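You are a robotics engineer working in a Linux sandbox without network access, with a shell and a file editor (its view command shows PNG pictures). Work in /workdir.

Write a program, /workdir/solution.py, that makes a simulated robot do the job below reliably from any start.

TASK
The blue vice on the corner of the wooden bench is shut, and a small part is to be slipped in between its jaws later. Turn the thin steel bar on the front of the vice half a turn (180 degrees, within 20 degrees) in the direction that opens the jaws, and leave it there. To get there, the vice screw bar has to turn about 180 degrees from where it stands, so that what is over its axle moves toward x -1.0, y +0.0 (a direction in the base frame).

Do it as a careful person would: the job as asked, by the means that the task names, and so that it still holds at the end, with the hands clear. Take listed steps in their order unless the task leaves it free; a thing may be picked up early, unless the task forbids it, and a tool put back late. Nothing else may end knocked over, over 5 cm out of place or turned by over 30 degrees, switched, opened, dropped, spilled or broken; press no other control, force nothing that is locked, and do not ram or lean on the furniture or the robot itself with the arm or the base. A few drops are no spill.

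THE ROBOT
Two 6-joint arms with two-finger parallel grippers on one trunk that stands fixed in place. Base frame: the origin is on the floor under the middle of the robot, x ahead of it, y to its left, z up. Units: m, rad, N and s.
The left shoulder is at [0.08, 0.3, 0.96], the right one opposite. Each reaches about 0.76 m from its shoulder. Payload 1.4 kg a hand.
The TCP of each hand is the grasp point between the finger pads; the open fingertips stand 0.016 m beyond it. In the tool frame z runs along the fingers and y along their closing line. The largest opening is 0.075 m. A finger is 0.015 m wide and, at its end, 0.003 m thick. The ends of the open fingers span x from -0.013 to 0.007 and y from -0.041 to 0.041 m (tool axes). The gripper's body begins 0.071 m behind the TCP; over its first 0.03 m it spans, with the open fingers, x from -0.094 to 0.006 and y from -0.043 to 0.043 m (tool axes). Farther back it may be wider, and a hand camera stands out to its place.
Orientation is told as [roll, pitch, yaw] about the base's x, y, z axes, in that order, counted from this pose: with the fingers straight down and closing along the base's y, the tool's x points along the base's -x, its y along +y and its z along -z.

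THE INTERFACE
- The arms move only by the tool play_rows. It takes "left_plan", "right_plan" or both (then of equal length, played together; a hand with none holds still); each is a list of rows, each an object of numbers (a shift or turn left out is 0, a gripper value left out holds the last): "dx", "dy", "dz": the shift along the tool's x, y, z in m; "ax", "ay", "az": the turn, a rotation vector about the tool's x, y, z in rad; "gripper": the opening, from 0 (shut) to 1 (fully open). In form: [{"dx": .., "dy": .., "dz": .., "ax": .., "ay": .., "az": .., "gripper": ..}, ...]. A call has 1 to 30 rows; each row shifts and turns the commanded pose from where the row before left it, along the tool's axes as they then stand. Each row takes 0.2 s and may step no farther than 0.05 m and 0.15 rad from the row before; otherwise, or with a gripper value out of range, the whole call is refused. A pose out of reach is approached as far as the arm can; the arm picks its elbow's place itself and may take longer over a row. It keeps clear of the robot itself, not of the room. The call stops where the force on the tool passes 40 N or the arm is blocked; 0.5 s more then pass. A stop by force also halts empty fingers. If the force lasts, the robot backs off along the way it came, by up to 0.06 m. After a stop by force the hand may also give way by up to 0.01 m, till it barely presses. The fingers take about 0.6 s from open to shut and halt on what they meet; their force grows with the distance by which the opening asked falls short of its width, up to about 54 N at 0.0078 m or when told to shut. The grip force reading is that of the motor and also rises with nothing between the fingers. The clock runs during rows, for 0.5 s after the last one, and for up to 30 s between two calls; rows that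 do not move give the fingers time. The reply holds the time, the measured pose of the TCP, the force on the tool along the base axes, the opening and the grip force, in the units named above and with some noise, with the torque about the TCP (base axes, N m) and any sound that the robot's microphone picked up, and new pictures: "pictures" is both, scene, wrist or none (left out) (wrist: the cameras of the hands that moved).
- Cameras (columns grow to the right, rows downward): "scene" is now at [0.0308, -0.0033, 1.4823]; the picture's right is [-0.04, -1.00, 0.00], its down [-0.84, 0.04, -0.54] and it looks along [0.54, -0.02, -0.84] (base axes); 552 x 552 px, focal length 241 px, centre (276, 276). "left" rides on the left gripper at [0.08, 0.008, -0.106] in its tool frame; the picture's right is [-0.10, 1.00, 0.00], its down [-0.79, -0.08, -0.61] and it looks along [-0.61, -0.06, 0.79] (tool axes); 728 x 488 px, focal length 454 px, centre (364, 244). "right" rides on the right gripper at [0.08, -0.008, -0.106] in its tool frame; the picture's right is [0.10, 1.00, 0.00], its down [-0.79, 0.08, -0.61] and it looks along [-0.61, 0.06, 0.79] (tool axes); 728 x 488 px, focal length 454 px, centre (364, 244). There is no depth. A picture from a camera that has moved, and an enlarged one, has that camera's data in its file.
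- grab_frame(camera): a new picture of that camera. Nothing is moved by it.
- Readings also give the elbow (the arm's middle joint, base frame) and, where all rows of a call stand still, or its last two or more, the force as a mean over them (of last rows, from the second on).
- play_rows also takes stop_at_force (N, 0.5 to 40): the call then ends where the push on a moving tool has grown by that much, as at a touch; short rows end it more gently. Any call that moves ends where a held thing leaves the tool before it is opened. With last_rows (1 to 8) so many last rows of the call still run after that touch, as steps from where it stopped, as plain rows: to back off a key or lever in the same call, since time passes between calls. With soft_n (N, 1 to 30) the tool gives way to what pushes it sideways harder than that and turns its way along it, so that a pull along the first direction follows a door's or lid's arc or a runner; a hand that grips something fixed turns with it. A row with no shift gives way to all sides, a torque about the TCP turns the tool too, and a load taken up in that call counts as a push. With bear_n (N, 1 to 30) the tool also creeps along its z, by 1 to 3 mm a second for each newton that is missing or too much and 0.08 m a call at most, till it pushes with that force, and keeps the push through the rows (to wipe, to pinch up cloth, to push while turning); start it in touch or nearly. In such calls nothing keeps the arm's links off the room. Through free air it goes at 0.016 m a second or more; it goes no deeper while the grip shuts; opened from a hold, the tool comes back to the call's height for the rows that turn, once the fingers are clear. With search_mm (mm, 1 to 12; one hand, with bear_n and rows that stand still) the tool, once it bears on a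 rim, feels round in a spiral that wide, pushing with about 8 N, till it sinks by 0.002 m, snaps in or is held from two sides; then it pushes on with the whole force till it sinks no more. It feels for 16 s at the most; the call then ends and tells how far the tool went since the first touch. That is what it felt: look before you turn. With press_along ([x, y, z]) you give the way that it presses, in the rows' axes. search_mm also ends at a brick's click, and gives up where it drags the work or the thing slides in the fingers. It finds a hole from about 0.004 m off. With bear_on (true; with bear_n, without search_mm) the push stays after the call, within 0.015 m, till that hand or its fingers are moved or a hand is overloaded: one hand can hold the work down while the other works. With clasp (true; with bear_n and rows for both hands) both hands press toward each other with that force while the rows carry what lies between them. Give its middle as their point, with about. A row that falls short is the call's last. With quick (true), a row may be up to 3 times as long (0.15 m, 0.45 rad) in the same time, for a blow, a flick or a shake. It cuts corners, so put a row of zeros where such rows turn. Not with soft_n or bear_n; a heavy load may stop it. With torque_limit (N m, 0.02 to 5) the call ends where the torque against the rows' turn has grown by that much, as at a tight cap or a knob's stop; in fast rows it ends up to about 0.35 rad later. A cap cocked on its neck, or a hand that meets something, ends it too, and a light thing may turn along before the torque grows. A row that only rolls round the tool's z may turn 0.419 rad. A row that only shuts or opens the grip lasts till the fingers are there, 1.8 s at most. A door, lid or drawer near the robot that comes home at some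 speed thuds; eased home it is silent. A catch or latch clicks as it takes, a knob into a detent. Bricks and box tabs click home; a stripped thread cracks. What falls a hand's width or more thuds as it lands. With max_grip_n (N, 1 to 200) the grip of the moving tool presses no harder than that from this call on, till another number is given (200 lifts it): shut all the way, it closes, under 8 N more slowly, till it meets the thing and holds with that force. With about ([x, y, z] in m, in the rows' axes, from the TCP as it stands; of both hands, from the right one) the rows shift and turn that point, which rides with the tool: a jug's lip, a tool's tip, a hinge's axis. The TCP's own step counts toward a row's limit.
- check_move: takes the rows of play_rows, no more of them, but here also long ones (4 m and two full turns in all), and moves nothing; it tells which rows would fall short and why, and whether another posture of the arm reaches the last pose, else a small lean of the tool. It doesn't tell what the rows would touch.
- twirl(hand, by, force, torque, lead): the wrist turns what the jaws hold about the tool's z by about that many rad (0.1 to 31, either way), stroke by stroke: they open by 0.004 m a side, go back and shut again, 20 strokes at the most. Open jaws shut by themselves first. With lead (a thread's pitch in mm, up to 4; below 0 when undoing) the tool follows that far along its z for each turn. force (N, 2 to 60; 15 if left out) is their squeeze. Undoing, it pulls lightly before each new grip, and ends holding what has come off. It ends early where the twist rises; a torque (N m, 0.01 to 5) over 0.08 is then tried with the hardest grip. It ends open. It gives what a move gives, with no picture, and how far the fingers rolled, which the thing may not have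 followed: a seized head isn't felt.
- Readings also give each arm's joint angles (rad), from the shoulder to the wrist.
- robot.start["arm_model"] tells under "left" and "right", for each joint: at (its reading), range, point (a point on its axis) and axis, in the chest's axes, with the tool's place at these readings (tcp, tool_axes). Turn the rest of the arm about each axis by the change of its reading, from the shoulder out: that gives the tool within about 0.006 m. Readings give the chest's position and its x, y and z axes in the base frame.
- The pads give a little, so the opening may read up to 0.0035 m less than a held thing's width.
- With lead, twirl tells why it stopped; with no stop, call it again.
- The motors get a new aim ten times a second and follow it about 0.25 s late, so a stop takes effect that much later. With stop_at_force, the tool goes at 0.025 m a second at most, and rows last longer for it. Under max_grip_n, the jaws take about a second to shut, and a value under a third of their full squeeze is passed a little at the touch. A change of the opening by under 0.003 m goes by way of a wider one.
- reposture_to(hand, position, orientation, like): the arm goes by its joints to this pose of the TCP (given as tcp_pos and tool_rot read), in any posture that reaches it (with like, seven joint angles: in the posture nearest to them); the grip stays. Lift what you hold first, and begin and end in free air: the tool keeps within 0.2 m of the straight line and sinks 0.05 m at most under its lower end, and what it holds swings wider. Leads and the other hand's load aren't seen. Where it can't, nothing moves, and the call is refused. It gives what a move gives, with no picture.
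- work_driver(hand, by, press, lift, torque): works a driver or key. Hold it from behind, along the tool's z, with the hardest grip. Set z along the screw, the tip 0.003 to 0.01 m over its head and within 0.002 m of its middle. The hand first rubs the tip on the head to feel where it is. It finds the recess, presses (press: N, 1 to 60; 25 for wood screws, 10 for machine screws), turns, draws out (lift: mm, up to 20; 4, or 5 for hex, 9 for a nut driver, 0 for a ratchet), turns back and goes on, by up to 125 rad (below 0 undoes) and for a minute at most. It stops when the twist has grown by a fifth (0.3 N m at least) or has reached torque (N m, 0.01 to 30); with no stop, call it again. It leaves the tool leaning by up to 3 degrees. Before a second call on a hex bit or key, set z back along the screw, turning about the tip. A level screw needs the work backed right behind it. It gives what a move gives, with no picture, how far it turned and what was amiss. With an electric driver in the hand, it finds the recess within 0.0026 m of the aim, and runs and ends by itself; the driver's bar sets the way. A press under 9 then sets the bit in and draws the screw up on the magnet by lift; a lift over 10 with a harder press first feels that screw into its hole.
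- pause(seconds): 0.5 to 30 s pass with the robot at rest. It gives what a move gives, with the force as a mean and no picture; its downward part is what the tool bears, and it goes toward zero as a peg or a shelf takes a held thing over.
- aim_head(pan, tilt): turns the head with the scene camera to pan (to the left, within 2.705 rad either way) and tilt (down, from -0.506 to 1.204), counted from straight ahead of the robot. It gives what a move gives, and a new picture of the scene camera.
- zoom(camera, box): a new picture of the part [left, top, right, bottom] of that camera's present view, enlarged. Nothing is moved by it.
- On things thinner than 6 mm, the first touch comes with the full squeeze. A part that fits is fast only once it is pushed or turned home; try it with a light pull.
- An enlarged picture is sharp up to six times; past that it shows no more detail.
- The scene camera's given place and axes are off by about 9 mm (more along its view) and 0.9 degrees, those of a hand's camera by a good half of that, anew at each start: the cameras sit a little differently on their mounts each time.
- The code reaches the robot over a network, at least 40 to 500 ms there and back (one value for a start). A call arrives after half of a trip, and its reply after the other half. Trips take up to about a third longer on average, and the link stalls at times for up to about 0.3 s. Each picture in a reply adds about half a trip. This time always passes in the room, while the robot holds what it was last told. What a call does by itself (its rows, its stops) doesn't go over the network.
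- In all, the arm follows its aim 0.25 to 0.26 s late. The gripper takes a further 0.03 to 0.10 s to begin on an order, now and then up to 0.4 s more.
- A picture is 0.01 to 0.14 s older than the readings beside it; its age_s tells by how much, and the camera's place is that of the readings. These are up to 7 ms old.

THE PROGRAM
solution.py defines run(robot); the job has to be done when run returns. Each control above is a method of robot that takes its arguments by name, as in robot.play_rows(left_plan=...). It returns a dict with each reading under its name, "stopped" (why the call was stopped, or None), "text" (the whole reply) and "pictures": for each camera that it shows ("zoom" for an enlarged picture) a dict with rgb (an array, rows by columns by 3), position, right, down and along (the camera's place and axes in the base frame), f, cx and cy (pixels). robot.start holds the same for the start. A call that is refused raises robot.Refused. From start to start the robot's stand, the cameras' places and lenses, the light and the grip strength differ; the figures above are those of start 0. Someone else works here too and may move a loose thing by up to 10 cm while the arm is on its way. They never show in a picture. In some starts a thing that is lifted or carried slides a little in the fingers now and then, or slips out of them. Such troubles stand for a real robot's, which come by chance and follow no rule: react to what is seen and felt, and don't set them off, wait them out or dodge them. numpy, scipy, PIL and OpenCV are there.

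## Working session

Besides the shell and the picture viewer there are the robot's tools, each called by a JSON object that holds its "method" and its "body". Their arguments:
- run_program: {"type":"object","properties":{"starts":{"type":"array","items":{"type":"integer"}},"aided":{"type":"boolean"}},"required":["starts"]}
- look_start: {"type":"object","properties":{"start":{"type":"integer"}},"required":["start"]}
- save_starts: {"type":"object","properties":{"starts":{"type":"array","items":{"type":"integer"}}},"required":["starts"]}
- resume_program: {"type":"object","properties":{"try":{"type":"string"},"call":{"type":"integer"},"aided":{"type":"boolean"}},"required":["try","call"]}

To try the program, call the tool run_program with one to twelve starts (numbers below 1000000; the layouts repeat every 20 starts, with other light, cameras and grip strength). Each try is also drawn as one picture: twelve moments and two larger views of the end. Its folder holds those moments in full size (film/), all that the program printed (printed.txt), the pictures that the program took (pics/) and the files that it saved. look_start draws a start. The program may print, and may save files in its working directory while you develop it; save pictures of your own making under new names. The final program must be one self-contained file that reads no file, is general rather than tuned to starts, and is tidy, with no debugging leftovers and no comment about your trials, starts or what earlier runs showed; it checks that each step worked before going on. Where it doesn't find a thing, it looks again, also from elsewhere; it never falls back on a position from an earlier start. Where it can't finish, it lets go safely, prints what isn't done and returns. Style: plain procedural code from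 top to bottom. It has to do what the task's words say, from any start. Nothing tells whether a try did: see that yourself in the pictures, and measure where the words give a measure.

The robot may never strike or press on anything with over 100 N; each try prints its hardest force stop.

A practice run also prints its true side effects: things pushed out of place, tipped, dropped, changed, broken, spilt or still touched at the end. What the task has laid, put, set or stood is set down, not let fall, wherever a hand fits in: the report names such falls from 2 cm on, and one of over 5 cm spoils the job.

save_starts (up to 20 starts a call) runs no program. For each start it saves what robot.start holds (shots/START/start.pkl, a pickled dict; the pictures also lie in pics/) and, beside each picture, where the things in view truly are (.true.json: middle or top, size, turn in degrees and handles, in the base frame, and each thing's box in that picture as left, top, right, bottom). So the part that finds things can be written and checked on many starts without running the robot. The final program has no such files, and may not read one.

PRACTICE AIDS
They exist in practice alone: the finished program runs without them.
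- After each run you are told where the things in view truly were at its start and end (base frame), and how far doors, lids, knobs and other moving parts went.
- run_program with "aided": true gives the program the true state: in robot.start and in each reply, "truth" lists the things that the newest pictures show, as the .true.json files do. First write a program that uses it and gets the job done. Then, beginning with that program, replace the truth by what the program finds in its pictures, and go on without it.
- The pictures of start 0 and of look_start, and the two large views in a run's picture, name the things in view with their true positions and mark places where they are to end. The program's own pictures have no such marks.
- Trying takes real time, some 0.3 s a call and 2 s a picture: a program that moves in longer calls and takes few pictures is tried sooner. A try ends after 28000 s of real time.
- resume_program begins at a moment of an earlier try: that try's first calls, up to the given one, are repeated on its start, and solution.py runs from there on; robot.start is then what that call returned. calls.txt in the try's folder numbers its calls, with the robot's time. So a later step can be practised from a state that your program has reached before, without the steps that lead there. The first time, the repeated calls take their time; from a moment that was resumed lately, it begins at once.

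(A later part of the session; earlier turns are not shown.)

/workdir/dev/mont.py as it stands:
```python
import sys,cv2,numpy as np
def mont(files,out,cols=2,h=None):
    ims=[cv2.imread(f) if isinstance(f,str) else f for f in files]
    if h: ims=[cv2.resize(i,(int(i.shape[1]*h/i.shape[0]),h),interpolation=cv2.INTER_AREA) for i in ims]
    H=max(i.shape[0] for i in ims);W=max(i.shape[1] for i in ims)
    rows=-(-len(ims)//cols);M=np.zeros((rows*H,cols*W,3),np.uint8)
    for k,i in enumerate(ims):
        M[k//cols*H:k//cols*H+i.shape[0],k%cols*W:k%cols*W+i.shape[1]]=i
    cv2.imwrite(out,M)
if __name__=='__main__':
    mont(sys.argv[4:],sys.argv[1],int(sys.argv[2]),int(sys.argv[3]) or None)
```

{"method": "run_program", "body": {"starts": [5200,5201,5202,5203,5204,5205,5206,5207,5208,5209,5210,5211]}}

```text
start 5200: the program ran to its end; ended at 64 s after 17 calls; force stops 0; side effects: none; picture: runs/018_start5200/film.png
truly, at the start (base frame, m): vice screw bar middle [0.48, 0.15, 0.926], turned to -0.0 degrees (shut 0.0, open 200.0); vice jaw middle [0.48, 0.225, 0.95], slid to -0.0 (shut 0.0, open 0.08)
truly, at the end (base frame, m): vice screw bar middle [0.48, 0.147, 0.926], turned to 180.8 degrees (shut 0.0, open 200.0); vice jaw middle [0.48, 0.222, 0.95], slid to 0.003 (shut 0.0, open 0.08)
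truly, parts that move: vice screw bar turns from 0 (shut) to 200 (open) degrees: -0 at the start, -0 to 180.8 on the way, 180.8 at the end; vice jaw slides from 0 (shut) to 80 (open) mm: -0 at the start, -0 to 3 on the way, 3 at the end
Done: the bar is turned by 181 degrees of the 180 wanted.
The jaws have opened by 2.9 mm.

start 5201: the program ran to its end; ended at 58 s after 17 calls; force stops 0; side effects: none; picture: runs/018_start5201/film.png
truly, at the start (base frame, m): vice screw bar middle [0.53, 0.05, 0.926], turned to -0.0 degrees (shut 0.0, open 200.0); vice jaw middle [0.53, 0.125, 0.95], slid to -0.0 (shut 0.0, open 0.08); bottom left parts cabinet drawer middle [0.534, 0.635, 0.909], slid to 0.0 (shut 0.0, open 0.125); memory module middle [0.534, 0.601, 1.039], turned 178.0 degrees; third left parts cabinet drawer middle [0.534, 0.635, 0.982], slid to 0.0 (shut 0.0, open 0.125); second left parts cabinet drawer middle [0.534, 0.635, 1.055], slid to 0.0 (shut 0.0, open 0.125)
truly, at the end (base frame, m): vice screw bar middle [0.53, 0.047, 0.926], turned to 179.7 degrees (shut 0.0, open 200.0); vice jaw middle [0.53, 0.122, 0.95], slid to 0.003 (shut 0.0, open 0.08); bottom left parts cabinet drawer middle [0.534, 0.635, 0.909], slid to 0.0 (shut 0.0, open 0.125); memory module middle [0.534, 0.601, 1.039], turned 178.0 degrees; third left parts cabinet drawer middle [0.534, 0.635, 0.982], slid to 0.0 (shut 0.0, open 0.125); second left parts cabinet drawer middle [0.534, 0.635, 1.055], slid to 0.0 (shut 0.0, open 0.125)
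truly, parts that move: vice screw bar turns from 0 (shut) to 200 (open) degrees: -0 at the start, -0 to 179.7 on the way, 179.7 at the end; vice jaw slides from 0 (shut) to 80 (open) mm: -0 at the start, -0 to 3 on the way, 3 at the end; bottom left parts cabinet drawer slides from 0 (shut) to 125 (open) mm: 0 at the start, 0 to 0 on the way, 0 at the end; third left parts cabinet drawer slides from 0 (shut) to 125 (open) mm: 0 at the start, 0 to 0 on the way, 0 at the end; second left parts cabinet drawer slides from 0 (shut) to 125 (open) mm: 0 at the start, 0 to 0 on the way, 0 at the end
Done: the bar is turned by 180 degrees of the 180 wanted.
The jaws have opened by 3.0 mm.

start 5202: the program ran to its end; ended at 50 s after 14 calls; force stops 0; side effects: none; picture: runs/018_start5202/film.png
truly, at the start (base frame, m): vice screw bar middle [0.43, 0.1, 0.926], turned to -0.0 degrees (shut 0.0, open 200.0); memory module middle [0.434, 0.651, 1.039], turned 178.0 degrees; second left parts cabinet drawer middle [0.434, 0.685, 1.055], slid to 0.0 (shut 0.0, open 0.125); third left parts cabinet drawer middle [0.434, 0.685, 0.982], slid to 0.0 (shut 0.0, open 0.125); top left parts cabinet drawer middle [0.434, 0.685, 1.128], slid to 0.0 (shut 0.0, open 0.125); bottom left parts cabinet drawer middle [0.434, 0.685, 0.909], slid to 0.0 (shut 0.0, open 0.125); memory module middle [0.531, 0.651, 1.039], turned 180.0 degrees; vice jaw middle [0.43, 0.175, 0.95], slid to -0.0 (shut 0.0, open 0.08); second second parts cabinet drawer middle [0.532, 0.685, 1.055], slid to 0.0 (shut 0.0, open 0.125); third second parts cabinet drawer middle [0.532, 0.685, 0.982], slid to 0.0 (shut 0.0, open 0.125); laptop hard disk middle [0.532, 0.687, 0.968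], turned 90.0 degrees; top second parts cabinet drawer middle [0.532, 0.685, 1.128], slid to 0.0 (shut 0.0, open 0.125); bottom second parts cabinet drawer middle [0.532, 0.685, 0.909], slid to 0.0 (shut 0.0, open 0.125)
truly, at the end (base frame, m): vice screw bar middle [0.43, 0.097, 0.926], turned to 180.4 degrees (shut 0.0, open 200.0); memory module middle [0.434, 0.651, 1.039], turned 178.0 degrees; second left parts cabinet drawer middle [0.434, 0.685, 1.055], slid to 0.0 (shut 0.0, open 0.125); third left parts cabinet drawer middle [0.434, 0.685, 0.982], slid to 0.0 (shut 0.0, open 0.125); top left parts cabinet drawer middle [0.434, 0.685, 1.128], slid to 0.0 (shut 0.0, open 0.125); bottom left parts cabinet drawer middle [0.434, 0.685, 0.909], slid to 0.0 (shut 0.0, open 0.125); memory module middle [0.531, 0.651, 1.039], turned 180.0 degrees; vice jaw middle [0.43, 0.172, 0.95], slid to 0.003 (shut 0.0, open 0.08); second second parts cabinet drawer middle [0.532, 0.685, 1.055], slid to 0.0 (shut 0.0, open 0.125); third second parts cabinet drawer middle [0.532, 0.685, 0.982], slid to 0.0 (shut 0.0, open 0.125); laptop hard disk middle [0.532, 0.687, 0.968], turned 90.0 degrees; top second parts cabinet drawer middle [0.532, 0.685, 1.128], slid to 0.0 (shut 0.0, open 0.125); bottom second parts cabinet drawer middle [0.532, 0.685, 0.909], slid to 0.0 (shut 0.0, open 0.125)
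truly, parts that move: vice screw bar turns from 0 (shut) to 200 (open) degrees: -0 at the start, -0 to 180.4 on the way, 180.4 at the end; second left parts cabinet drawer slides from 0 (shut) to 125 (open) mm: 0 at the start, 0 to 0 on the way, 0 at the end; third left parts cabinet drawer slides from 0 (shut) to 125 (open) mm: 0 at the start, 0 to 0 on the way, 0 at the end; top left parts cabinet drawer slides from 0 (shut) to 125 (open) mm: 0 at the start, 0 to 0 on the way, 0 at the end; bottom left parts cabinet drawer slides from 0 (shut) to 125 (open) mm: 0 at the start, 0 to 0 on the way, 0 at the end; vice jaw slides from 0 (shut) to 80 (open) mm: -0 at the start, -0 to 3 on the way, 3 at the end; second second parts cabinet drawer slides from 0 (shut) to 125 (open) mm: 0 at the start, 0 to 0 on the way, 0 at the end; third second parts cabinet drawer slides from 0 (shut) to 125 (open) mm: 0 at the start, 0 to 0 on the way, 0 at the end
Done: the bar is turned by 181 degrees of the 180 wanted.
The jaws have opened by 3.0 mm.

start 5203: the program ran to its end; ended at 52 s after 15 calls; force stops 0; side effects: none; picture: runs/018_start5203/film.png
truly, at the start (base frame, m): vice screw bar middle [0.48, 0.1, 0.926], turned to -0.0 degrees (shut 0.0, open 200.0); vice jaw middle [0.48, 0.175, 0.95], slid to -0.0 (shut 0.0, open 0.08); spare wireless card middle [0.484, 0.661, 0.966], turned -180.0 degrees; third left parts cabinet drawer middle [0.484, 0.685, 0.982], slid to 0.0 (shut 0.0, open 0.125)
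truly, at the end (base frame, m): vice screw bar middle [0.48, 0.097, 0.926], turned to 179.3 degrees (shut 0.0, open 200.0); vice jaw middle [0.48, 0.172, 0.95], slid to 0.003 (shut 0.0, open 0.08); spare wireless card middle [0.484, 0.661, 0.966], turned -180.0 degrees; third left parts cabinet drawer middle [0.484, 0.685, 0.982], slid to 0.0 (shut 0.0, open 0.125)
truly, parts that move: vice screw bar turns from 0 (shut) to 200 (open) degrees: -0 at the start, -0 to 179.3 on the way, 179.3 at the end; vice jaw slides from 0 (shut) to 80 (open) mm: -0 at the start, -0 to 3 on the way, 3 at the end; third left parts cabinet drawer slides from 0 (shut) to 125 (open) mm: 0 at the start, 0 to 0 on the way, 0 at the end; bottom left parts cabinet drawer slides from 0 (shut) to 125 (open) mm: 0 at the start, 0 to 0 on the way, 0 at the end
Done: the bar is turned by 179 degrees of the 180 wanted.
The jaws have opened by 2.9 mm.

start 5204: the program ran to its end; ended at 60 s after 16 calls; force stops 0; side effects: none; picture: runs/018_start5204/film.png
truly, at the start (base frame, m): vice screw bar middle [0.48, 0.15, 0.926], turned to -0.0 degrees (shut 0.0, open 200.0); vice jaw middle [0.48, 0.225, 0.95], slid to -0.0 (shut 0.0, open 0.08)
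truly, at the end (base frame, m): vice screw bar middle [0.48, 0.147, 0.926], turned to 181.7 degrees (shut 0.0, open 200.0); vice jaw middle [0.48, 0.222, 0.95], slid to 0.003 (shut 0.0, open 0.08)
truly, parts that move: vice screw bar turns from 0 (shut) to 200 (open) degrees: -0 at the start, -0 to 181.7 on the way, 181.7 at the end; vice jaw slides from 0 (shut) to 80 (open) mm: -0 at the start, -0 to 3 on the way, 3 at the end
Done: the bar is turned by 182 degrees of the 180 wanted.
The jaws have opened by 3.0 mm.

start 5205: the program ran to its end; ended at 56 s after 15 calls; force stops 0; side effects: none; picture: runs/018_start5205/film.png
truly, at the start (base frame, m): vice screw bar middle [0.53, 0.05, 0.926], turned to -0.0 degrees (shut 0.0, open 200.0); vice jaw middle [0.53, 0.125, 0.95], slid to -0.0 (shut 0.0, open 0.08); memory module middle [0.534, 0.601, 1.039], turned 178.0 degrees; third left parts cabinet drawer middle [0.534, 0.635, 0.982], slid to 0.0 (shut 0.0, open 0.125); second left parts cabinet drawer middle [0.534, 0.635, 1.055], slid to 0.0 (shut 0.0, open 0.125)
truly, at the end (base frame, m): vice screw bar middle [0.53, 0.047, 0.926], turned to 179.6 degrees (shut 0.0, open 200.0); vice jaw middle [0.53, 0.122, 0.95], slid to 0.003 (shut 0.0, open 0.08); memory module middle [0.534, 0.601, 1.039], turned 178.0 degrees; third left parts cabinet drawer middle [0.534, 0.635, 0.982], slid to 0.0 (shut 0.0, open 0.125); second left parts cabinet drawer middle [0.534, 0.635, 1.055], slid to 0.0 (shut 0.0, open 0.125)
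truly, parts that move: vice screw bar turns from 0 (shut) to 200 (open) degrees: -0 at the start, -0 to 179.6 on the way, 179.6 at the end; vice jaw slides from 0 (shut) to 80 (open) mm: -0 at the start, -0 to 3 on the way, 3 at the end; third left parts cabinet drawer slides from 0 (shut) to 125 (open) mm: 0 at the start, 0 to 0 on the way, 0 at the end; second left parts cabinet drawer slides from 0 (shut) to 125 (open) mm: 0 at the start, 0 to 0 on the way, 0 at the end; bottom left parts cabinet drawer slides from 0 (shut) to 125 (open) mm: 0 at the start, 0 to 0 on the way, 0 at the end
Done: the bar is turned by 180 degrees of the 180 wanted.
The jaws have opened by 2.9 mm.

start 5206: the program ran to its end; ended at 51 s after 14 calls; force stops 0; side effects: none; picture: runs/018_start5206/film.png
truly, at the start (base frame, m): vice screw bar middle [0.43, 0.1, 0.926], turned to -0.0 degrees (shut 0.0, open 200.0); memory module middle [0.434, 0.651, 1.039], turned 178.0 degrees; second left parts cabinet drawer middle [0.434, 0.685, 1.055], slid to 0.0 (shut 0.0, open 0.125); third left parts cabinet drawer middle [0.434, 0.685, 0.982], slid to 0.0 (shut 0.0, open 0.125); top left parts cabinet drawer middle [0.434, 0.685, 1.128], slid to 0.0 (shut 0.0, open 0.125); bottom left parts cabinet drawer middle [0.434, 0.685, 0.909], slid to 0.0 (shut 0.0, open 0.125); memory module middle [0.531, 0.651, 1.039], turned 180.0 degrees; vice jaw middle [0.43, 0.175, 0.95], slid to -0.0 (shut 0.0, open 0.08); second second parts cabinet drawer middle [0.532, 0.685, 1.055], slid to 0.0 (shut 0.0, open 0.125); third second parts cabinet drawer middle [0.532, 0.685, 0.982], slid to 0.0 (shut 0.0, open 0.125); laptop hard disk middle [0.532, 0.687, 0.968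], turned 90.0 degrees; top second parts cabinet drawer middle [0.532, 0.685, 1.128], slid to 0.0 (shut 0.0, open 0.125); bottom second parts cabinet drawer middle [0.532, 0.685, 0.909], slid to 0.0 (shut 0.0, open 0.125); solid state drive middle [0.628, 0.676, 1.039], turned -180.0 degrees
truly, at the end (base frame, m): vice screw bar middle [0.43, 0.097, 0.926], turned to 182.1 degrees (shut 0.0, open 200.0); memory module middle [0.434, 0.651, 1.039], turned 178.0 degrees; second left parts cabinet drawer middle [0.434, 0.685, 1.055], slid to 0.0 (shut 0.0, open 0.125); third left parts cabinet drawer middle [0.434, 0.685, 0.982], slid to 0.0 (shut 0.0, open 0.125); top left parts cabinet drawer middle [0.434, 0.685, 1.128], slid to 0.0 (shut 0.0, open 0.125); bottom left parts cabinet drawer middle [0.434, 0.685, 0.909], slid to 0.0 (shut 0.0, open 0.125); memory module middle [0.531, 0.651, 1.039], turned 180.0 degrees; vice jaw middle [0.43, 0.172, 0.95], slid to 0.003 (shut 0.0, open 0.08); second second parts cabinet drawer middle [0.532, 0.685, 1.055], slid to 0.0 (shut 0.0, open 0.125); third second parts cabinet drawer middle [0.532, 0.685, 0.982], slid to 0.0 (shut 0.0, open 0.125); laptop hard disk middle [0.532, 0.687, 0.968], turned 90.0 degrees; top second parts cabinet drawer middle [0.532, 0.685, 1.128], slid to 0.0 (shut 0.0, open 0.125); bottom second parts cabinet drawer middle [0.532, 0.685, 0.909], slid to 0.0 (shut 0.0, open 0.125); solid state drive middle [0.628, 0.676, 1.039], turned -180.0 degrees
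truly, parts that move: vice screw bar turns from 0 (shut) to 200 (open) degrees: -0 at the start, -0 to 182.1 on the way, 182.1 at the end; second left parts cabinet drawer slides from 0 (shut) to 125 (open) mm: 0 at the start, 0 to 0 on the way, 0 at the end; third left parts cabinet drawer slides from 0 (shut) to 125 (open) mm: 0 at the start, 0 to 0 on the way, 0 at the end; top left parts cabinet drawer slides from 0 (shut) to 125 (open) mm: 0 at the start, 0 to 0 on the way, 0 at the end; bottom left parts cabinet drawer slides from 0 (shut) to 125 (open) mm: 0 at the start, 0 to 0 on the way, 0 at the end; vice jaw slides from 0 (shut) to 80 (open) mm: -0 at the start, -0 to 3 on the way, 3 at the end; second second parts cabinet drawer slides from 0 (shut) to 125 (open) mm: 0 at the start, 0 to 0 on the way, 0 at the end; third second parts cabinet drawer slides from 0 (shut) to 125 (open) mm: 0 at the start, 0 to 0 on the way, 0 at the end
Done: the bar is turned by 182 degrees of the 180 wanted.
The jaws have opened by 3.0 mm.

start 5207: the program ran to its end; ended at 53 s after 14 calls; force stops 0; side effects: none; picture: runs/018_start5207/film.png
truly, at the start (base frame, m): vice screw bar middle [0.48, 0.1, 0.926], turned to -0.0 degrees (shut 0.0, open 200.0); vice jaw middle [0.48, 0.175, 0.95], slid to -0.0 (shut 0.0, open 0.08); memory module middle [0.484, 0.651, 1.039], turned 178.0 degrees; third left parts cabinet drawer middle [0.484, 0.685, 0.982], slid to 0.0 (shut 0.0, open 0.125)
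truly, at the end (base frame, m): vice screw bar middle [0.48, 0.097, 0.926], turned to 181.4 degrees (shut 0.0, open 200.0); vice jaw middle [0.48, 0.172, 0.95], slid to 0.003 (shut 0.0, open 0.08); memory module middle [0.484, 0.651, 1.039], turned 178.0 degrees; third left parts cabinet drawer middle [0.484, 0.685, 0.982], slid to 0.0 (shut 0.0, open 0.125)
truly, parts that move: vice screw bar turns from 0 (shut) to 200 (open) degrees: -0 at the start, -0 to 181.4 on the way, 181.4 at the end; vice jaw slides from 0 (shut) to 80 (open) mm: -0 at the start, -0 to 3 on the way, 3 at the end; third left parts cabinet drawer slides from 0 (shut) to 125 (open) mm: 0 at the start, 0 to 0 on the way, 0 at the end; bottom left parts cabinet drawer slides from 0 (shut) to 125 (open) mm: 0 at the start, 0 to 0 on the way, 0 at the end
Done: the bar is turned by 181 degrees of the 180 wanted.
The jaws have opened by 3.1 mm.

start 5208: the program ran to its end; ended at 52 s after 14 calls; force stops 0; side effects: none; picture: runs/018_start5208/film.png
truly, at the start (base frame, m): vice screw bar middle [0.48, 0.15, 0.926], turned to -0.0 degrees (shut 0.0, open 200.0); vice jaw middle [0.48, 0.225, 0.95], slid to -0.0 (shut 0.0, open 0.08)
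truly, at the end (base frame, m): vice screw bar middle [0.48, 0.147, 0.926], turned to 182.0 degrees (shut 0.0, open 200.0); vice jaw middle [0.48, 0.222, 0.95], slid to 0.003 (shut 0.0, open 0.08)
truly, parts that move: vice screw bar turns from 0 (shut) to 200 (open) degrees: -0 at the start, -0 to 182 on the way, 182 at the end; vice jaw slides from 0 (shut) to 80 (open) mm: -0 at the start, -0 to 3 on the way, 3 at the end
Done: the bar is turned by 182 degrees of the 180 wanted.
The jaws have opened by 2.9 mm.

start 5209: the program ran to its end; ended at 53 s after 14 calls; force stops 0; side effects: none; picture: runs/018_start5209/film.png
truly, at the start (base frame, m): vice screw bar middle [0.53, 0.05, 0.926], turned to -0.0 degrees (shut 0.0, open 200.0); vice jaw middle [0.53, 0.125, 0.95], slid to -0.0 (shut 0.0, open 0.08); bottom left parts cabinet drawer middle [0.534, 0.635, 0.909], slid to 0.0 (shut 0.0, open 0.125); memory module middle [0.534, 0.601, 1.039], turned 178.0 degrees; third left parts cabinet drawer middle [0.534, 0.635, 0.982], slid to 0.0 (shut 0.0, open 0.125); second left parts cabinet drawer middle [0.534, 0.635, 1.055], slid to 0.0 (shut 0.0, open 0.125)
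truly, at the end (base frame, m): vice screw bar middle [0.53, 0.047, 0.926], turned to 182.3 degrees (shut 0.0, open 200.0); vice jaw middle [0.53, 0.122, 0.95], slid to 0.003 (shut 0.0, open 0.08); bottom left parts cabinet drawer middle [0.534, 0.635, 0.909], slid to 0.0 (shut 0.0, open 0.125); memory module middle [0.534, 0.601, 1.039], turned 178.0 degrees; third left parts cabinet drawer middle [0.534, 0.635, 0.982], slid to 0.0 (shut 0.0, open 0.125); second left parts cabinet drawer middle [0.534, 0.635, 1.055], slid to 0.0 (shut 0.0, open 0.125)
truly, parts that move: vice screw bar turns from 0 (shut) to 200 (open) degrees: -0 at the start, -0 to 182.3 on the way, 182.3 at the end; vice jaw slides from 0 (shut) to 80 (open) mm: -0 at the start, -0 to 3 on the way, 3 at the end; bottom left parts cabinet drawer slides from 0 (shut) to 125 (open) mm: 0 at the start, 0 to 0 on the way, 0 at the end; third left parts cabinet drawer slides from 0 (shut) to 125 (open) mm: 0 at the start, 0 to 0 on the way, 0 at the end; second left parts cabinet drawer slides from 0 (shut) to 125 (open) mm: 0 at the start, 0 to 0 on the way, 0 at the end
Done: the bar is turned by 182 degrees of the 180 wanted.
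The jaws have opened by 3.0 mm.

start 5210: the program ran to its end; ended at 51 s after 14 calls; force stops 0; side effects: none; picture: runs/018_start5210/film.png
truly, at the start (base frame, m): vice screw bar middle [0.43, 0.1, 0.926], turned to -0.0 degrees (shut 0.0, open 200.0); memory module middle [0.434, 0.651, 1.039], turned 178.0 degrees; second left parts cabinet drawer middle [0.434, 0.685, 1.055], slid to 0.0 (shut 0.0, open 0.125); third left parts cabinet drawer middle [0.434, 0.685, 0.982], slid to 0.0 (shut 0.0, open 0.125); top left parts cabinet drawer middle [0.434, 0.685, 1.128], slid to 0.0 (shut 0.0, open 0.125); bottom left parts cabinet drawer middle [0.434, 0.685, 0.909], slid to 0.0 (shut 0.0, open 0.125); memory module middle [0.531, 0.651, 1.039], turned 180.0 degrees; vice jaw middle [0.43, 0.175, 0.95], slid to -0.0 (shut 0.0, open 0.08); second second parts cabinet drawer middle [0.532, 0.685, 1.055], slid to 0.0 (shut 0.0, open 0.125); third second parts cabinet drawer middle [0.532, 0.685, 0.982], slid to 0.0 (shut 0.0, open 0.125); laptop hard disk middle [0.532, 0.687, 0.968], turned 90.0 degrees; top second parts cabinet drawer middle [0.532, 0.685, 1.128], slid to 0.0 (shut 0.0, open 0.125); bottom second parts cabinet drawer middle [0.532, 0.685, 0.909], slid to 0.0 (shut 0.0, open 0.125)
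truly, at the end (base frame, m): vice screw bar middle [0.43, 0.097, 0.926], turned to 180.8 degrees (shut 0.0, open 200.0); memory module middle [0.434, 0.651, 1.039], turned 178.0 degrees; second left parts cabinet drawer middle [0.434, 0.685, 1.055], slid to 0.0 (shut 0.0, open 0.125); third left parts cabinet drawer middle [0.434, 0.685, 0.982], slid to 0.0 (shut 0.0, open 0.125); top left parts cabinet drawer middle [0.434, 0.685, 1.128], slid to 0.0 (shut 0.0, open 0.125); bottom left parts cabinet drawer middle [0.434, 0.685, 0.909], slid to 0.0 (shut 0.0, open 0.125); memory module middle [0.531, 0.651, 1.039], turned 180.0 degrees; vice jaw middle [0.43, 0.172, 0.95], slid to 0.003 (shut 0.0, open 0.08); second second parts cabinet drawer middle [0.532, 0.685, 1.055], slid to 0.0 (shut 0.0, open 0.125); third second parts cabinet drawer middle [0.532, 0.685, 0.982], slid to 0.0 (shut 0.0, open 0.125); laptop hard disk middle [0.532, 0.687, 0.968], turned 90.0 degrees; top second parts cabinet drawer middle [0.532, 0.685, 1.128], slid to 0.0 (shut 0.0, open 0.125); bottom second parts cabinet drawer middle [0.532, 0.685, 0.909], slid to 0.0 (shut 0.0, open 0.125)
truly, parts that move: vice screw bar turns from 0 (shut) to 200 (open) degrees: -0 at the start, -0 to 180.8 on the way, 180.8 at the end; second left parts cabinet drawer slides from 0 (shut) to 125 (open) mm: 0 at the start, 0 to 0 on the way, 0 at the end; third left parts cabinet drawer slides from 0 (shut) to 125 (open) mm: 0 at the start, 0 to 0 on the way, 0 at the end; top left parts cabinet drawer slides from 0 (shut) to 125 (open) mm: 0 at the start, 0 to 0 on the way, 0 at the end; bottom left parts cabinet drawer slides from 0 (shut) to 125 (open) mm: 0 at the start, 0 to 0 on the way, 0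 at the end; vice jaw slides from 0 (shut) to 80 (open) mm: -0 at the start, -0 to 3 on the way, 3 at the end; second second parts cabinet drawer slides from 0 (shut) to 125 (open) mm: 0 at the start, 0 to 0 on the way, 0 at the end; third second parts cabinet drawer slides from 0 (shut) to 125 (open) mm: 0 at the start, 0 to 0 on the way, 0 at the end
Done: the bar is turned by 181 degrees of the 180 wanted.
The jaws have opened by 3.1 mm.

start 5211: the program ran to its end; ended at 50 s after 14 calls; force stops 0; side effects: none; picture: runs/018_start5211/film.png
truly, at the start (base frame, m): vice screw bar middle [0.48, 0.1, 0.926], turned to -0.0 degrees (shut 0.0, open 200.0); vice jaw middle [0.48, 0.175, 0.95], slid to -0.0 (shut 0.0, open 0.08)
truly, at the end (base frame, m): vice screw bar middle [0.48, 0.097, 0.926], turned to 181.7 degrees (shut 0.0, open 200.0); vice jaw middle [0.48, 0.172, 0.95], slid to 0.003 (shut 0.0, open 0.08)
truly, parts that move: vice screw bar turns from 0 (shut) to 200 (open) degrees: -0 at the start, -0 to 181.7 on the way, 181.7 at the end; vice jaw slides from 0 (shut) to 80 (open) mm: -0 at the start, -0 to 3 on the way, 3 at the end; bottom left parts cabinet drawer slides from 0 (shut) to 125 (open) mm: 0 at the start, 0 to 0 on the way, 0 at the end; third left parts cabinet drawer slides from 0 (shut) to 125 (open) mm: 0 at the start, 0 to 0 on the way, 0 at the end
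Done: the bar is turned by 182 degrees of the 180 wanted.
The jaws have opened by 3.0 mm.
```

```bash
cd /workdir && for n in 5200 5201 5204; do echo -n "$n: "; awk '{printf "%s %s; ", $2,$4}' runs/018_start$n/calls.txt; echo; ls runs/018_start$n/pics/*.png | xargs -n1 basename | tr '\n' ' '; echo; done; python3 dev/mont.py /tmp/m.png 5 220 $(ls runs/018_start5200/pics/*.png | grep -v 000_)
```

```text
5200: 0.2 zoom; 6.9 play_rows; 11.9 play_rows; 16.7 play_rows; 19.9 play_rows; 23.0 play_rows; 25.9 play_rows; 29.1 play_rows; 33.1 play_rows; 37.6 play_rows; 41.7 play_rows; 45.8 play_rows; 48.7 play_rows; 50.2 play_rows; 56.4 play_rows; 63.4 play_rows; 63.6 zoom; 
000_left.png 000_right.png 000_scene.png 001_zoom.png 002_right.png 004_right.png 005_right.png 007_right.png 008_right.png 010_right.png 011_right.png 013_right.png 014_right.png 016_right.png 017_right.png 021_right.png 025_zoom.png 
5201: 0.1 zoom; 6.2 play_rows; 10.9 play_rows; 15.3 play_rows; 17.9 play_rows; 20.8 play_rows; 23.6 play_rows; 26.5 play_rows; 30.5 play_rows; 34.4 play_rows; 38.5 play_rows; 42.5 play_rows; 45.2 play_rows; 46.6 play_rows; 52.6 play_rows; 58.3 play_rows; 58.4 zoom; 
000_left.png 000_right.png 000_scene.png 001_zoom.png 002_right.png 004_right.png 005_right.png 007_right.png 008_right.png 010_right.png 011_right.png 013_right.png 014_right.png 016_right.png 017_right.png 021_right.png 025_zoom.png 
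5204: 0.2 zoom; 6.8 play_rows; 11.7 play_rows; 16.1 play_rows; 19.1 play_rows; 22.4 play_rows; 25.5 play_rows; 29.5 play_rows; 33.6 play_rows; 37.6 play_rows; 41.8 play_rows; 45.1 play_rows; 46.6 play_rows; 52.7 play_rows; 59.5 play_rows; 59.7 zoom; 
000_left.png 000_right.png 000_scene.png 001_zoom.png 002_right.png 004_right.png 005_right.png 007_right.png 008_right.png 010_right.png 011_right.png 013_right.png 014_right.png 016_right.png 020_right.png 024_zoom.png 
```

View /tmp/m.png

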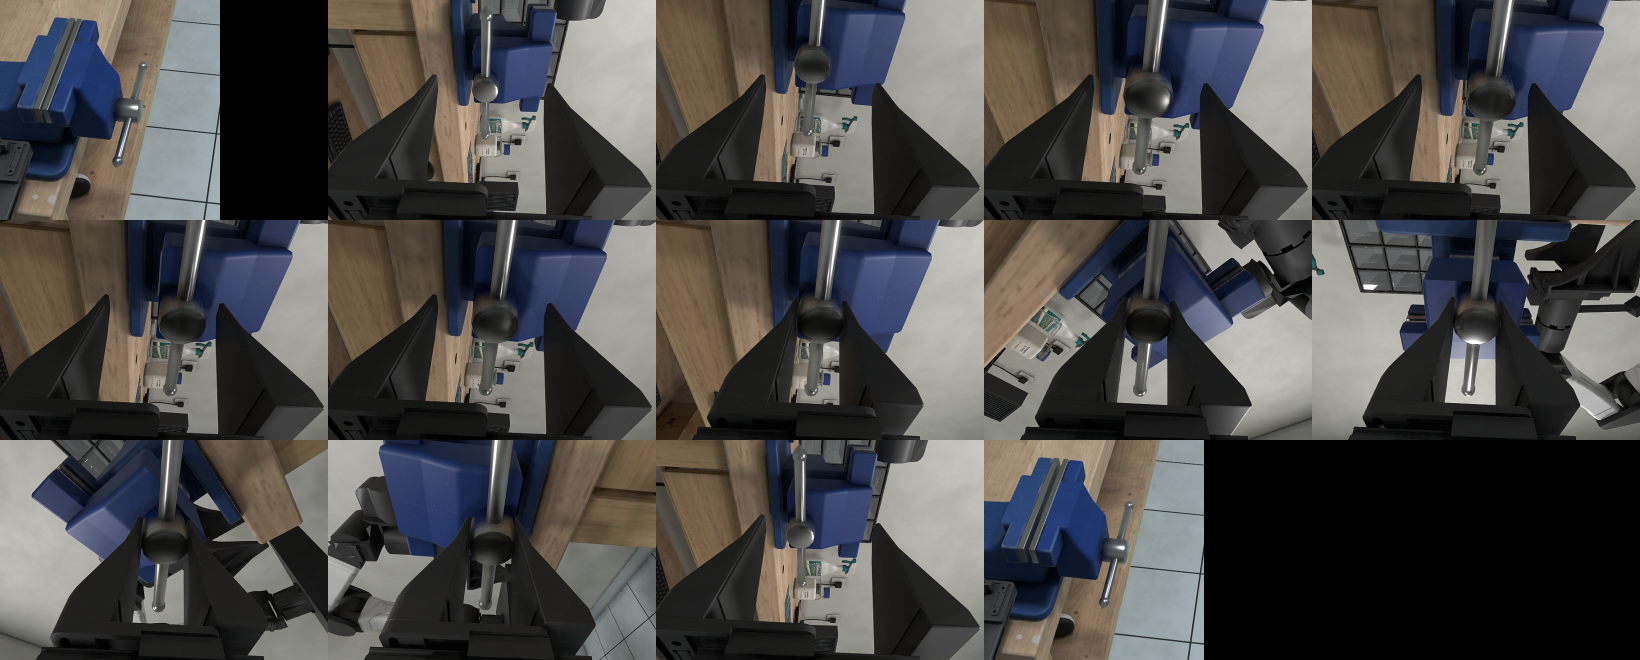

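{"method": "run_program", "body": {"starts": [73412,73413,73414,73415,73416,73417,73418,73419,918240,918244,918248,918245]}}

```text
start 73412: the program ran to its end; ended at 58 s after 15 calls; force stops 0; side effects: none; picture: runs/019_start73412/film.png
truly, at the start (base frame, m): vice screw bar middle [0.53, 0.05, 0.926], turned to -0.0 degrees (shut 0.0, open 200.0); vice jaw middle [0.53, 0.125, 0.95], slid to -0.0 (shut 0.0, open 0.08); bottom left parts cabinet drawer middle [0.534, 0.635, 0.909], slid to 0.0 (shut 0.0, open 0.125); memory module middle [0.534, 0.601, 1.039], turned 178.0 degrees; third left parts cabinet drawer middle [0.534, 0.635, 0.982], slid to 0.0 (shut 0.0, open 0.125); second left parts cabinet drawer middle [0.534, 0.635, 1.055], slid to 0.0 (shut 0.0, open 0.125)
truly, at the end (base frame, m): vice screw bar middle [0.53, 0.047, 0.926], turned to 180.4 degrees (shut 0.0, open 200.0); vice jaw middle [0.53, 0.122, 0.95], slid to 0.003 (shut 0.0, open 0.08); bottom left parts cabinet drawer middle [0.534, 0.635, 0.909], slid to 0.0 (shut 0.0, open 0.125); memory module middle [0.534, 0.601, 1.039], turned 178.0 degrees; third left parts cabinet drawer middle [0.534, 0.635, 0.982], slid to 0.0 (shut 0.0, open 0.125); second left parts cabinet drawer middle [0.534, 0.635, 1.055], slid to 0.0 (shut 0.0, open 0.125)
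truly, parts that move: vice screw bar turns from 0 (shut) to 200 (open) degrees: -0 at the start, -0 to 180.4 on the way, 180.4 at the end; vice jaw slides from 0 (shut) to 80 (open) mm: -0 at the start, -0 to 3 on the way, 3 at the end; bottom left parts cabinet drawer slides from 0 (shut) to 125 (open) mm: 0 at the start, 0 to 0 on the way, 0 at the end; third left parts cabinet drawer slides from 0 (shut) to 125 (open) mm: 0 at the start, 0 to 0 on the way, 0 at the end; second left parts cabinet drawer slides from 0 (shut) to 125 (open) mm: 0 at the start, 0 to 0 on the way, 0 at the end
Done: the bar is turned by 180 degrees of the 180 wanted.
The jaws have opened by 3.0 mm.

start 73413: the program ran to its end; ended at 52 s after 14 calls; force stops 0; side effects: none; picture: runs/019_start73413/film.png
truly, at the start (base frame, m): vice screw bar middle [0.43, 0.1, 0.926], turned to -0.0 degrees (shut 0.0, open 200.0); memory module middle [0.434, 0.651, 1.039], turned 178.0 degrees; second left parts cabinet drawer middle [0.434, 0.685, 1.055], slid to 0.0 (shut 0.0, open 0.125); third left parts cabinet drawer middle [0.434, 0.685, 0.982], slid to 0.0 (shut 0.0, open 0.125); top left parts cabinet drawer middle [0.434, 0.685, 1.128], slid to 0.0 (shut 0.0, open 0.125); bottom left parts cabinet drawer middle [0.434, 0.685, 0.909], slid to 0.0 (shut 0.0, open 0.125); memory module middle [0.531, 0.651, 1.039], turned 180.0 degrees; vice jaw middle [0.43, 0.175, 0.95], slid to -0.0 (shut 0.0, open 0.08); second second parts cabinet drawer middle [0.532, 0.685, 1.055], slid to 0.0 (shut 0.0, open 0.125); third second parts cabinet drawer middle [0.532, 0.685, 0.982], slid to 0.0 (shut 0.0, open 0.125); laptop hard disk middle [0.532, 0.687, 0.968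], turned 90.0 degrees; top second parts cabinet drawer middle [0.532, 0.685, 1.128], slid to 0.0 (shut 0.0, open 0.125); bottom second parts cabinet drawer middle [0.532, 0.685, 0.909], slid to 0.0 (shut 0.0, open 0.125); solid state drive middle [0.628, 0.676, 1.039], turned -180.0 degrees
truly, at the end (base frame, m): vice screw bar middle [0.43, 0.097, 0.926], turned to 183.4 degrees (shut 0.0, open 200.0); memory module middle [0.434, 0.651, 1.039], turned 178.0 degrees; second left parts cabinet drawer middle [0.434, 0.685, 1.055], slid to 0.0 (shut 0.0, open 0.125); third left parts cabinet drawer middle [0.434, 0.685, 0.982], slid to 0.0 (shut 0.0, open 0.125); top left parts cabinet drawer middle [0.434, 0.685, 1.128], slid to 0.0 (shut 0.0, open 0.125); bottom left parts cabinet drawer middle [0.434, 0.685, 0.909], slid to 0.0 (shut 0.0, open 0.125); memory module middle [0.531, 0.651, 1.039], turned 180.0 degrees; vice jaw middle [0.43, 0.172, 0.95], slid to 0.0031 (shut 0.0, open 0.08); second second parts cabinet drawer middle [0.532, 0.685, 1.055], slid to 0.0 (shut 0.0, open 0.125); third second parts cabinet drawer middle [0.532, 0.685, 0.982], slid to 0.0 (shut 0.0, open 0.125); laptop hard disk middle [0.532, 0.687, 0.968], turned 90.0 degrees; top second parts cabinet drawer middle [0.532, 0.685, 1.128], slid to 0.0 (shut 0.0, open 0.125); bottom second parts cabinet drawer middle [0.532, 0.685, 0.909], slid to 0.0 (shut 0.0, open 0.125)
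truly, parts that move: vice screw bar turns from 0 (shut) to 200 (open) degrees: -0 at the start, -0 to 183.4 on the way, 183.4 at the end; second left parts cabinet drawer slides from 0 (shut) to 125 (open) mm: 0 at the start, 0 to 0 on the way, 0 at the end; third left parts cabinet drawer slides from 0 (shut) to 125 (open) mm: 0 at the start, 0 to 0 on the way, 0 at the end; top left parts cabinet drawer slides from 0 (shut) to 125 (open) mm: 0 at the start, 0 to 0 on the way, 0 at the end; bottom left parts cabinet drawer slides from 0 (shut) to 125 (open) mm: 0 at the start, 0 to 0 on the way, 0 at the end; vice jaw slides from 0 (shut) to 80 (open) mm: -0 at the start, -0 to 3.1 on the way, 3.1 at the end; second second parts cabinet drawer slides from 0 (shut) to 125 (open) mm: 0 at the start, 0 to 0 on the way, 0 at the end; third second parts cabinet drawer slides from 0 (shut) to 125 (open) mm: 0 at the start, 0 to 0 on the way, 0 at the end
Done: the bar is turned by 184 degrees of the 180 wanted.
The jaws have opened by 3.0 mm.

start 73414: the program ran to its end; ended at 53 s after 14 calls; force stops 0; side effects: none; picture: runs/019_start73414/film.png
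truly, at the start (base frame, m): vice screw bar middle [0.48, 0.1, 0.926], turned to -0.0 degrees (shut 0.0, open 200.0); vice jaw middle [0.48, 0.175, 0.95], slid to -0.0 (shut 0.0, open 0.08); bottom left parts cabinet drawer middle [0.484, 0.685, 0.909], slid to 0.0 (shut 0.0, open 0.125); third left parts cabinet drawer middle [0.484, 0.685, 0.982], slid to 0.0 (shut 0.0, open 0.125)
truly, at the end (base frame, m): vice screw bar middle [0.48, 0.097, 0.926], turned to 178.2 degrees (shut 0.0, open 200.0); vice jaw middle [0.48, 0.172, 0.95], slid to 0.003 (shut 0.0, open 0.08); bottom left parts cabinet drawer middle [0.484, 0.685, 0.909], slid to 0.0 (shut 0.0, open 0.125); third left parts cabinet drawer middle [0.484, 0.685, 0.982], slid to 0.0 (shut 0.0, open 0.125)
truly, parts that move: vice screw bar turns from 0 (shut) to 200 (open) degrees: -0 at the start, -0 to 178.2 on the way, 178.2 at the end; vice jaw slides from 0 (shut) to 80 (open) mm: -0 at the start, -0 to 3 on the way, 3 at the end; bottom left parts cabinet drawer slides from 0 (shut) to 125 (open) mm: 0 at the start, 0 to 0 on the way, 0 at the end; third left parts cabinet drawer slides from 0 (shut) to 125 (open) mm: 0 at the start, 0 to 0 on the way, 0 at the end
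Done: the bar is turned by 178 degrees of the 180 wanted.
The jaws have opened by 3.0 mm.

start 73415: the program ran to its end; ended at 52 s after 14 calls; force stops 0; side effects: none; picture: runs/019_start73415/film.png
truly, at the start (base frame, m): vice screw bar middle [0.48, 0.1, 0.926], turned to -0.0 degrees (shut 0.0, open 200.0); vice jaw middle [0.48, 0.175, 0.95], slid to -0.0 (shut 0.0, open 0.08); memory module middle [0.484, 0.651, 1.039], turned 178.0 degrees; third left parts cabinet drawer middle [0.484, 0.685, 0.982], slid to 0.0 (shut 0.0, open 0.125)
truly, at the end (base frame, m): vice screw bar middle [0.48, 0.097, 0.926], turned to 179.3 degrees (shut 0.0, open 200.0); vice jaw middle [0.48, 0.172, 0.95], slid to 0.003 (shut 0.0, open 0.08); memory module middle [0.484, 0.651, 1.039], turned 178.0 degrees; third left parts cabinet drawer middle [0.484, 0.685, 0.982], slid to 0.0 (shut 0.0, open 0.125)
truly, parts that move: vice screw bar turns from 0 (shut) to 200 (open) degrees: -0 at the start, -0 to 179.3 on the way, 179.3 at the end; vice jaw slides from 0 (shut) to 80 (open) mm: -0 at the start, -0 to 3 on the way, 3 at the end; third left parts cabinet drawer slides from 0 (shut) to 125 (open) mm: 0 at the start, 0 to 0 on the way, 0 at the end; bottom left parts cabinet drawer slides from 0 (shut) to 125 (open) mm: 0 at the start, 0 to 0 on the way, 0 at the end
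Done: the bar is turned by 179 degrees of the 180 wanted.
The jaws have opened by 2.9 mm.

start 73416: the program ran to its end; ended at 52 s after 14 calls; force stops 0; side effects: none; picture: runs/019_start73416/film.png
truly, at the start (base frame, m): vice screw bar middle [0.48, 0.1, 0.926], turned to -0.0 degrees (shut 0.0, open 200.0); vice jaw middle [0.48, 0.175, 0.95], slid to -0.0 (shut 0.0, open 0.08); memory module middle [0.484, 0.651, 1.039], turned 178.0 degrees; third left parts cabinet drawer middle [0.484, 0.685, 0.982], slid to 0.0 (shut 0.0, open 0.125)
truly, at the end (base frame, m): vice screw bar middle [0.48, 0.097, 0.926], turned to 178.8 degrees (shut 0.0, open 200.0); vice jaw middle [0.48, 0.172, 0.95], slid to 0.003 (shut 0.0, open 0.08); memory module middle [0.484, 0.651, 1.039], turned 178.0 degrees; third left parts cabinet drawer middle [0.484, 0.685, 0.982], slid to 0.0 (shut 0.0, open 0.125)
truly, parts that move: vice screw bar turns from 0 (shut) to 200 (open) degrees: -0 at the start, -0 to 178.8 on the way, 178.8 at the end; vice jaw slides from 0 (shut) to 80 (open) mm: -0 at the start, -0 to 3 on the way, 3 at the end; third left parts cabinet drawer slides from 0 (shut) to 125 (open) mm: 0 at the start, 0 to 0 on the way, 0 at the end; bottom left parts cabinet drawer slides from 0 (shut) to 125 (open) mm: 0 at the start, 0 to 0 on the way, 0 at the end
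Done: the bar is turned by 178 degrees of the 180 wanted.
The jaws have opened by 2.9 mm.

start 73417: the program ran to its end; ended at 56 s after 14 calls; force stops 0; side effects: none; picture: runs/019_start73417/film.png
truly, at the start (base frame, m): vice screw bar middle [0.48, 0.1, 0.926], turned to -0.0 degrees (shut 0.0, open 200.0); vice jaw middle [0.48, 0.175, 0.95], slid to -0.0 (shut 0.0, open 0.08); spare wireless card middle [0.484, 0.661, 0.966], turned -180.0 degrees; memory module middle [0.484, 0.651, 1.039], turned 178.0 degrees; third left parts cabinet drawer middle [0.484, 0.685, 0.982], slid to 0.0 (shut 0.0, open 0.125)
truly, at the end (base frame, m): vice screw bar middle [0.48, 0.097, 0.926], turned to 180.3 degrees (shut 0.0, open 200.0); vice jaw middle [0.48, 0.172, 0.95], slid to 0.003 (shut 0.0, open 0.08); spare wireless card middle [0.484, 0.661, 0.966], turned -180.0 degrees; memory module middle [0.484, 0.651, 1.039], turned 178.0 degrees; third left parts cabinet drawer middle [0.484, 0.685, 0.982], slid to 0.0 (shut 0.0, open 0.125)
truly, parts that move: vice screw bar turns from 0 (shut) to 200 (open) degrees: -0 at the start, -0 to 180.3 on the way, 180.3 at the end; vice jaw slides from 0 (shut) to 80 (open) mm: -0 at the start, -0 to 3 on the way, 3 at the end; third left parts cabinet drawer slides from 0 (shut) to 125 (open) mm: 0 at the start, 0 to 0 on the way, 0 at the end; bottom left parts cabinet drawer slides from 0 (shut) to 125 (open) mm: 0 at the start, 0 to 0 on the way, 0 at the end
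Done: the bar is turned by 180 degrees of the 180 wanted.
The jaws have opened by 3.0 mm.

start 73418: the program ran to its end; ended at 51 s after 14 calls; force stops 0; side effects: none; picture: runs/019_start73418/film.png
truly, at the start (base frame, m): vice screw bar middle [0.48, 0.1, 0.926], turned to -0.0 degrees (shut 0.0, open 200.0); vice jaw middle [0.48, 0.175, 0.95], slid to -0.0 (shut 0.0, open 0.08); spare wireless card middle [0.484, 0.661, 0.966], turned -180.0 degrees; memory module middle [0.484, 0.651, 1.039], turned 178.0 degrees; bottom left parts cabinet drawer middle [0.484, 0.685, 0.909], slid to 0.0 (shut 0.0, open 0.125); third left parts cabinet drawer middle [0.484, 0.685, 0.982], slid to 0.0 (shut 0.0, open 0.125)
truly, at the end (base frame, m): vice screw bar middle [0.48, 0.097, 0.926], turned to 180.3 degrees (shut 0.0, open 200.0); vice jaw middle [0.48, 0.172, 0.95], slid to 0.003 (shut 0.0, open 0.08); spare wireless card middle [0.484, 0.661, 0.966], turned -180.0 degrees; memory module middle [0.484, 0.651, 1.039], turned 178.0 degrees; bottom left parts cabinet drawer middle [0.484, 0.685, 0.909], slid to 0.0 (shut 0.0, open 0.125); third left parts cabinet drawer middle [0.484, 0.685, 0.982], slid to 0.0 (shut 0.0, open 0.125)
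truly, parts that move: vice screw bar turns from 0 (shut) to 200 (open) degrees: -0 at the start, -0 to 180.3 on the way, 180.3 at the end; vice jaw slides from 0 (shut) to 80 (open) mm: -0 at the start, -0 to 3 on the way, 3 at the end; bottom left parts cabinet drawer slides from 0 (shut) to 125 (open) mm: 0 at the start, 0 to 0 on the way, 0 at the end; third left parts cabinet drawer slides from 0 (shut) to 125 (open) mm: 0 at the start, 0 to 0 on the way, 0 at the end
Done: the bar is turned by 180 degrees of the 180 wanted.
The jaws have opened by 2.9 mm.

start 73419: the program ran to its end; ended at 56 s after 14 calls; force stops 0; side effects: none; picture: runs/019_start73419/film.png
truly, at the start (base frame, m): vice screw bar middle [0.48, 0.1, 0.926], turned to -0.0 degrees (shut 0.0, open 200.0); vice jaw middle [0.48, 0.175, 0.95], slid to -0.0 (shut 0.0, open 0.08); memory module middle [0.484, 0.651, 1.039], turned 178.0 degrees; third left parts cabinet drawer middle [0.484, 0.685, 0.982], slid to 0.0 (shut 0.0, open 0.125)
truly, at the end (base frame, m): vice screw bar middle [0.48, 0.097, 0.926], turned to 179.9 degrees (shut 0.0, open 200.0); vice jaw middle [0.48, 0.172, 0.95], slid to 0.003 (shut 0.0, open 0.08); memory module middle [0.484, 0.651, 1.039], turned 178.0 degrees; third left parts cabinet drawer middle [0.484, 0.685, 0.982], slid to 0.0 (shut 0.0, open 0.125)
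truly, parts that move: vice screw bar turns from 0 (shut) to 200 (open) degrees: -0 at the start, -0 to 179.9 on the way, 179.9 at the end; vice jaw slides from 0 (shut) to 80 (open) mm: -0 at the start, -0 to 3 on the way, 3 at the end; third left parts cabinet drawer slides from 0 (shut) to 125 (open) mm: 0 at the start, 0 to 0 on the way, 0 at the end; bottom left parts cabinet drawer slides from 0 (shut) to 125 (open) mm: 0 at the start, 0 to 0 on the way, 0 at the end
Done: the bar is turned by 180 degrees of the 180 wanted.
The jaws have opened by 3.0 mm.

start 918240: the program ran to its end; ended at 59 s after 17 calls; force stops 0; side effects: none; picture: runs/019_start918240/film.png
truly, at the start (base frame, m): vice screw bar middle [0.48, 0.15, 0.926], turned to -0.0 degrees (shut 0.0, open 200.0); vice jaw middle [0.48, 0.225, 0.95], slid to -0.0 (shut 0.0, open 0.08)
truly, at the end (base frame, m): vice screw bar middle [0.48, 0.147, 0.926], turned to 181.5 degrees (shut 0.0, open 200.0); vice jaw middle [0.48, 0.222, 0.95], slid to 0.003 (shut 0.0, open 0.08)
truly, parts that move: vice screw bar turns from 0 (shut) to 200 (open) degrees: -0 at the start, -0 to 181.5 on the way, 181.5 at the end; vice jaw slides from 0 (shut) to 80 (open) mm: -0 at the start, -0 to 3 on the way, 3 at the end
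Done: the bar is turned by 181 degrees of the 180 wanted.
The jaws have opened by 3.0 mm.

start 918244: the program ran to its end; ended at 63 s after 17 calls; force stops 0; side effects: none; picture: runs/019_start918244/film.png
truly, at the start (base frame, m): vice screw bar middle [0.48, 0.15, 0.926], turned to -0.0 degrees (shut 0.0, open 200.0); vice jaw middle [0.48, 0.225, 0.95], slid to -0.0 (shut 0.0, open 0.08)
truly, at the end (base frame, m): vice screw bar middle [0.48, 0.147, 0.926], turned to 181.7 degrees (shut 0.0, open 200.0); vice jaw middle [0.48, 0.222, 0.95], slid to 0.003 (shut 0.0, open 0.08)
truly, parts that move: vice screw bar turns from 0 (shut) to 200 (open) degrees: -0 at the start, -0 to 181.7 on the way, 181.7 at the end; vice jaw slides from 0 (shut) to 80 (open) mm: -0 at the start, -0 to 3 on the way, 3 at the end
Done: the bar is turned by 181 degrees of the 180 wanted.
The jaws have opened by 3.0 mm.

start 918248: the program ran to its end; ended at 57 s after 14 calls; force stops 0; side effects: none; picture: runs/019_start918248/film.png
truly, at the start (base frame, m): vice screw bar middle [0.48, 0.15, 0.926], turned to -0.0 degrees (shut 0.0, open 200.0); vice jaw middle [0.48, 0.225, 0.95], slid to -0.0 (shut 0.0, open 0.08)
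truly, at the end (base frame, m): vice screw bar middle [0.48, 0.147, 0.926], turned to 182.6 degrees (shut 0.0, open 200.0); vice jaw middle [0.48, 0.222, 0.95], slid to 0.003 (shut 0.0, open 0.08)
truly, parts that move: vice screw bar turns from 0 (shut) to 200 (open) degrees: -0 at the start, -0 to 182.6 on the way, 182.6 at the end; vice jaw slides from 0 (shut) to 80 (open) mm: -0 at the start, -0 to 3 on the way, 3 at the end
Done: the bar is turned by 183 degrees of the 180 wanted.
The jaws have opened by 2.9 mm.

start 918245: the program ran to its end; ended at 53 s after 14 calls; force stops 0; side effects: none; picture: runs/019_start918245/film.png
truly, at the start (base frame, m): vice screw bar middle [0.53, 0.05, 0.926], turned to -0.0 degrees (shut 0.0, open 200.0); vice jaw middle [0.53, 0.125, 0.95], slid to -0.0 (shut 0.0, open 0.08); third left parts cabinet drawer middle [0.534, 0.635, 0.982], slid to 0.0 (shut 0.0, open 0.125)
truly, at the end (base frame, m): vice screw bar middle [0.53, 0.047, 0.926], turned to 178.3 degrees (shut 0.0, open 200.0); vice jaw middle [0.53, 0.122, 0.95], slid to 0.003 (shut 0.0, open 0.08); third left parts cabinet drawer middle [0.534, 0.635, 0.982], slid to 0.0 (shut 0.0, open 0.125)
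truly, parts that move: vice screw bar turns from 0 (shut) to 200 (open) degrees: -0 at the start, -0 to 178.3 on the way, 178.3 at the end; vice jaw slides from 0 (shut) to 80 (open) mm: -0 at the start, -0 to 3 on the way, 3 at the end; third left parts cabinet drawer slides from 0 (shut) to 125 (open) mm: 0 at the start, 0 to 0 on the way, 0 at the end; bottom left parts cabinet drawer slides from 0 (shut) to 125 (open) mm: 0 at the start, 0 to 0 on the way, 0 at the end; second left parts cabinet drawer slides from 0 (shut) to 125 (open) mm: 0 at the start, 0 to 0 on the way, 0 at the end
Done: the bar is turned by 178 degrees of the 180 wanted.
The jaws have opened by 2.8 mm.
```

```bash
cd /workdir && md5sum solution.py dev/clean.py
```

```text
90f61a3bd9544f74a2c008f3b24e319c  solution.py
90f61a3bd9544f74a2c008f3b24e319c  dev/clean.py
```

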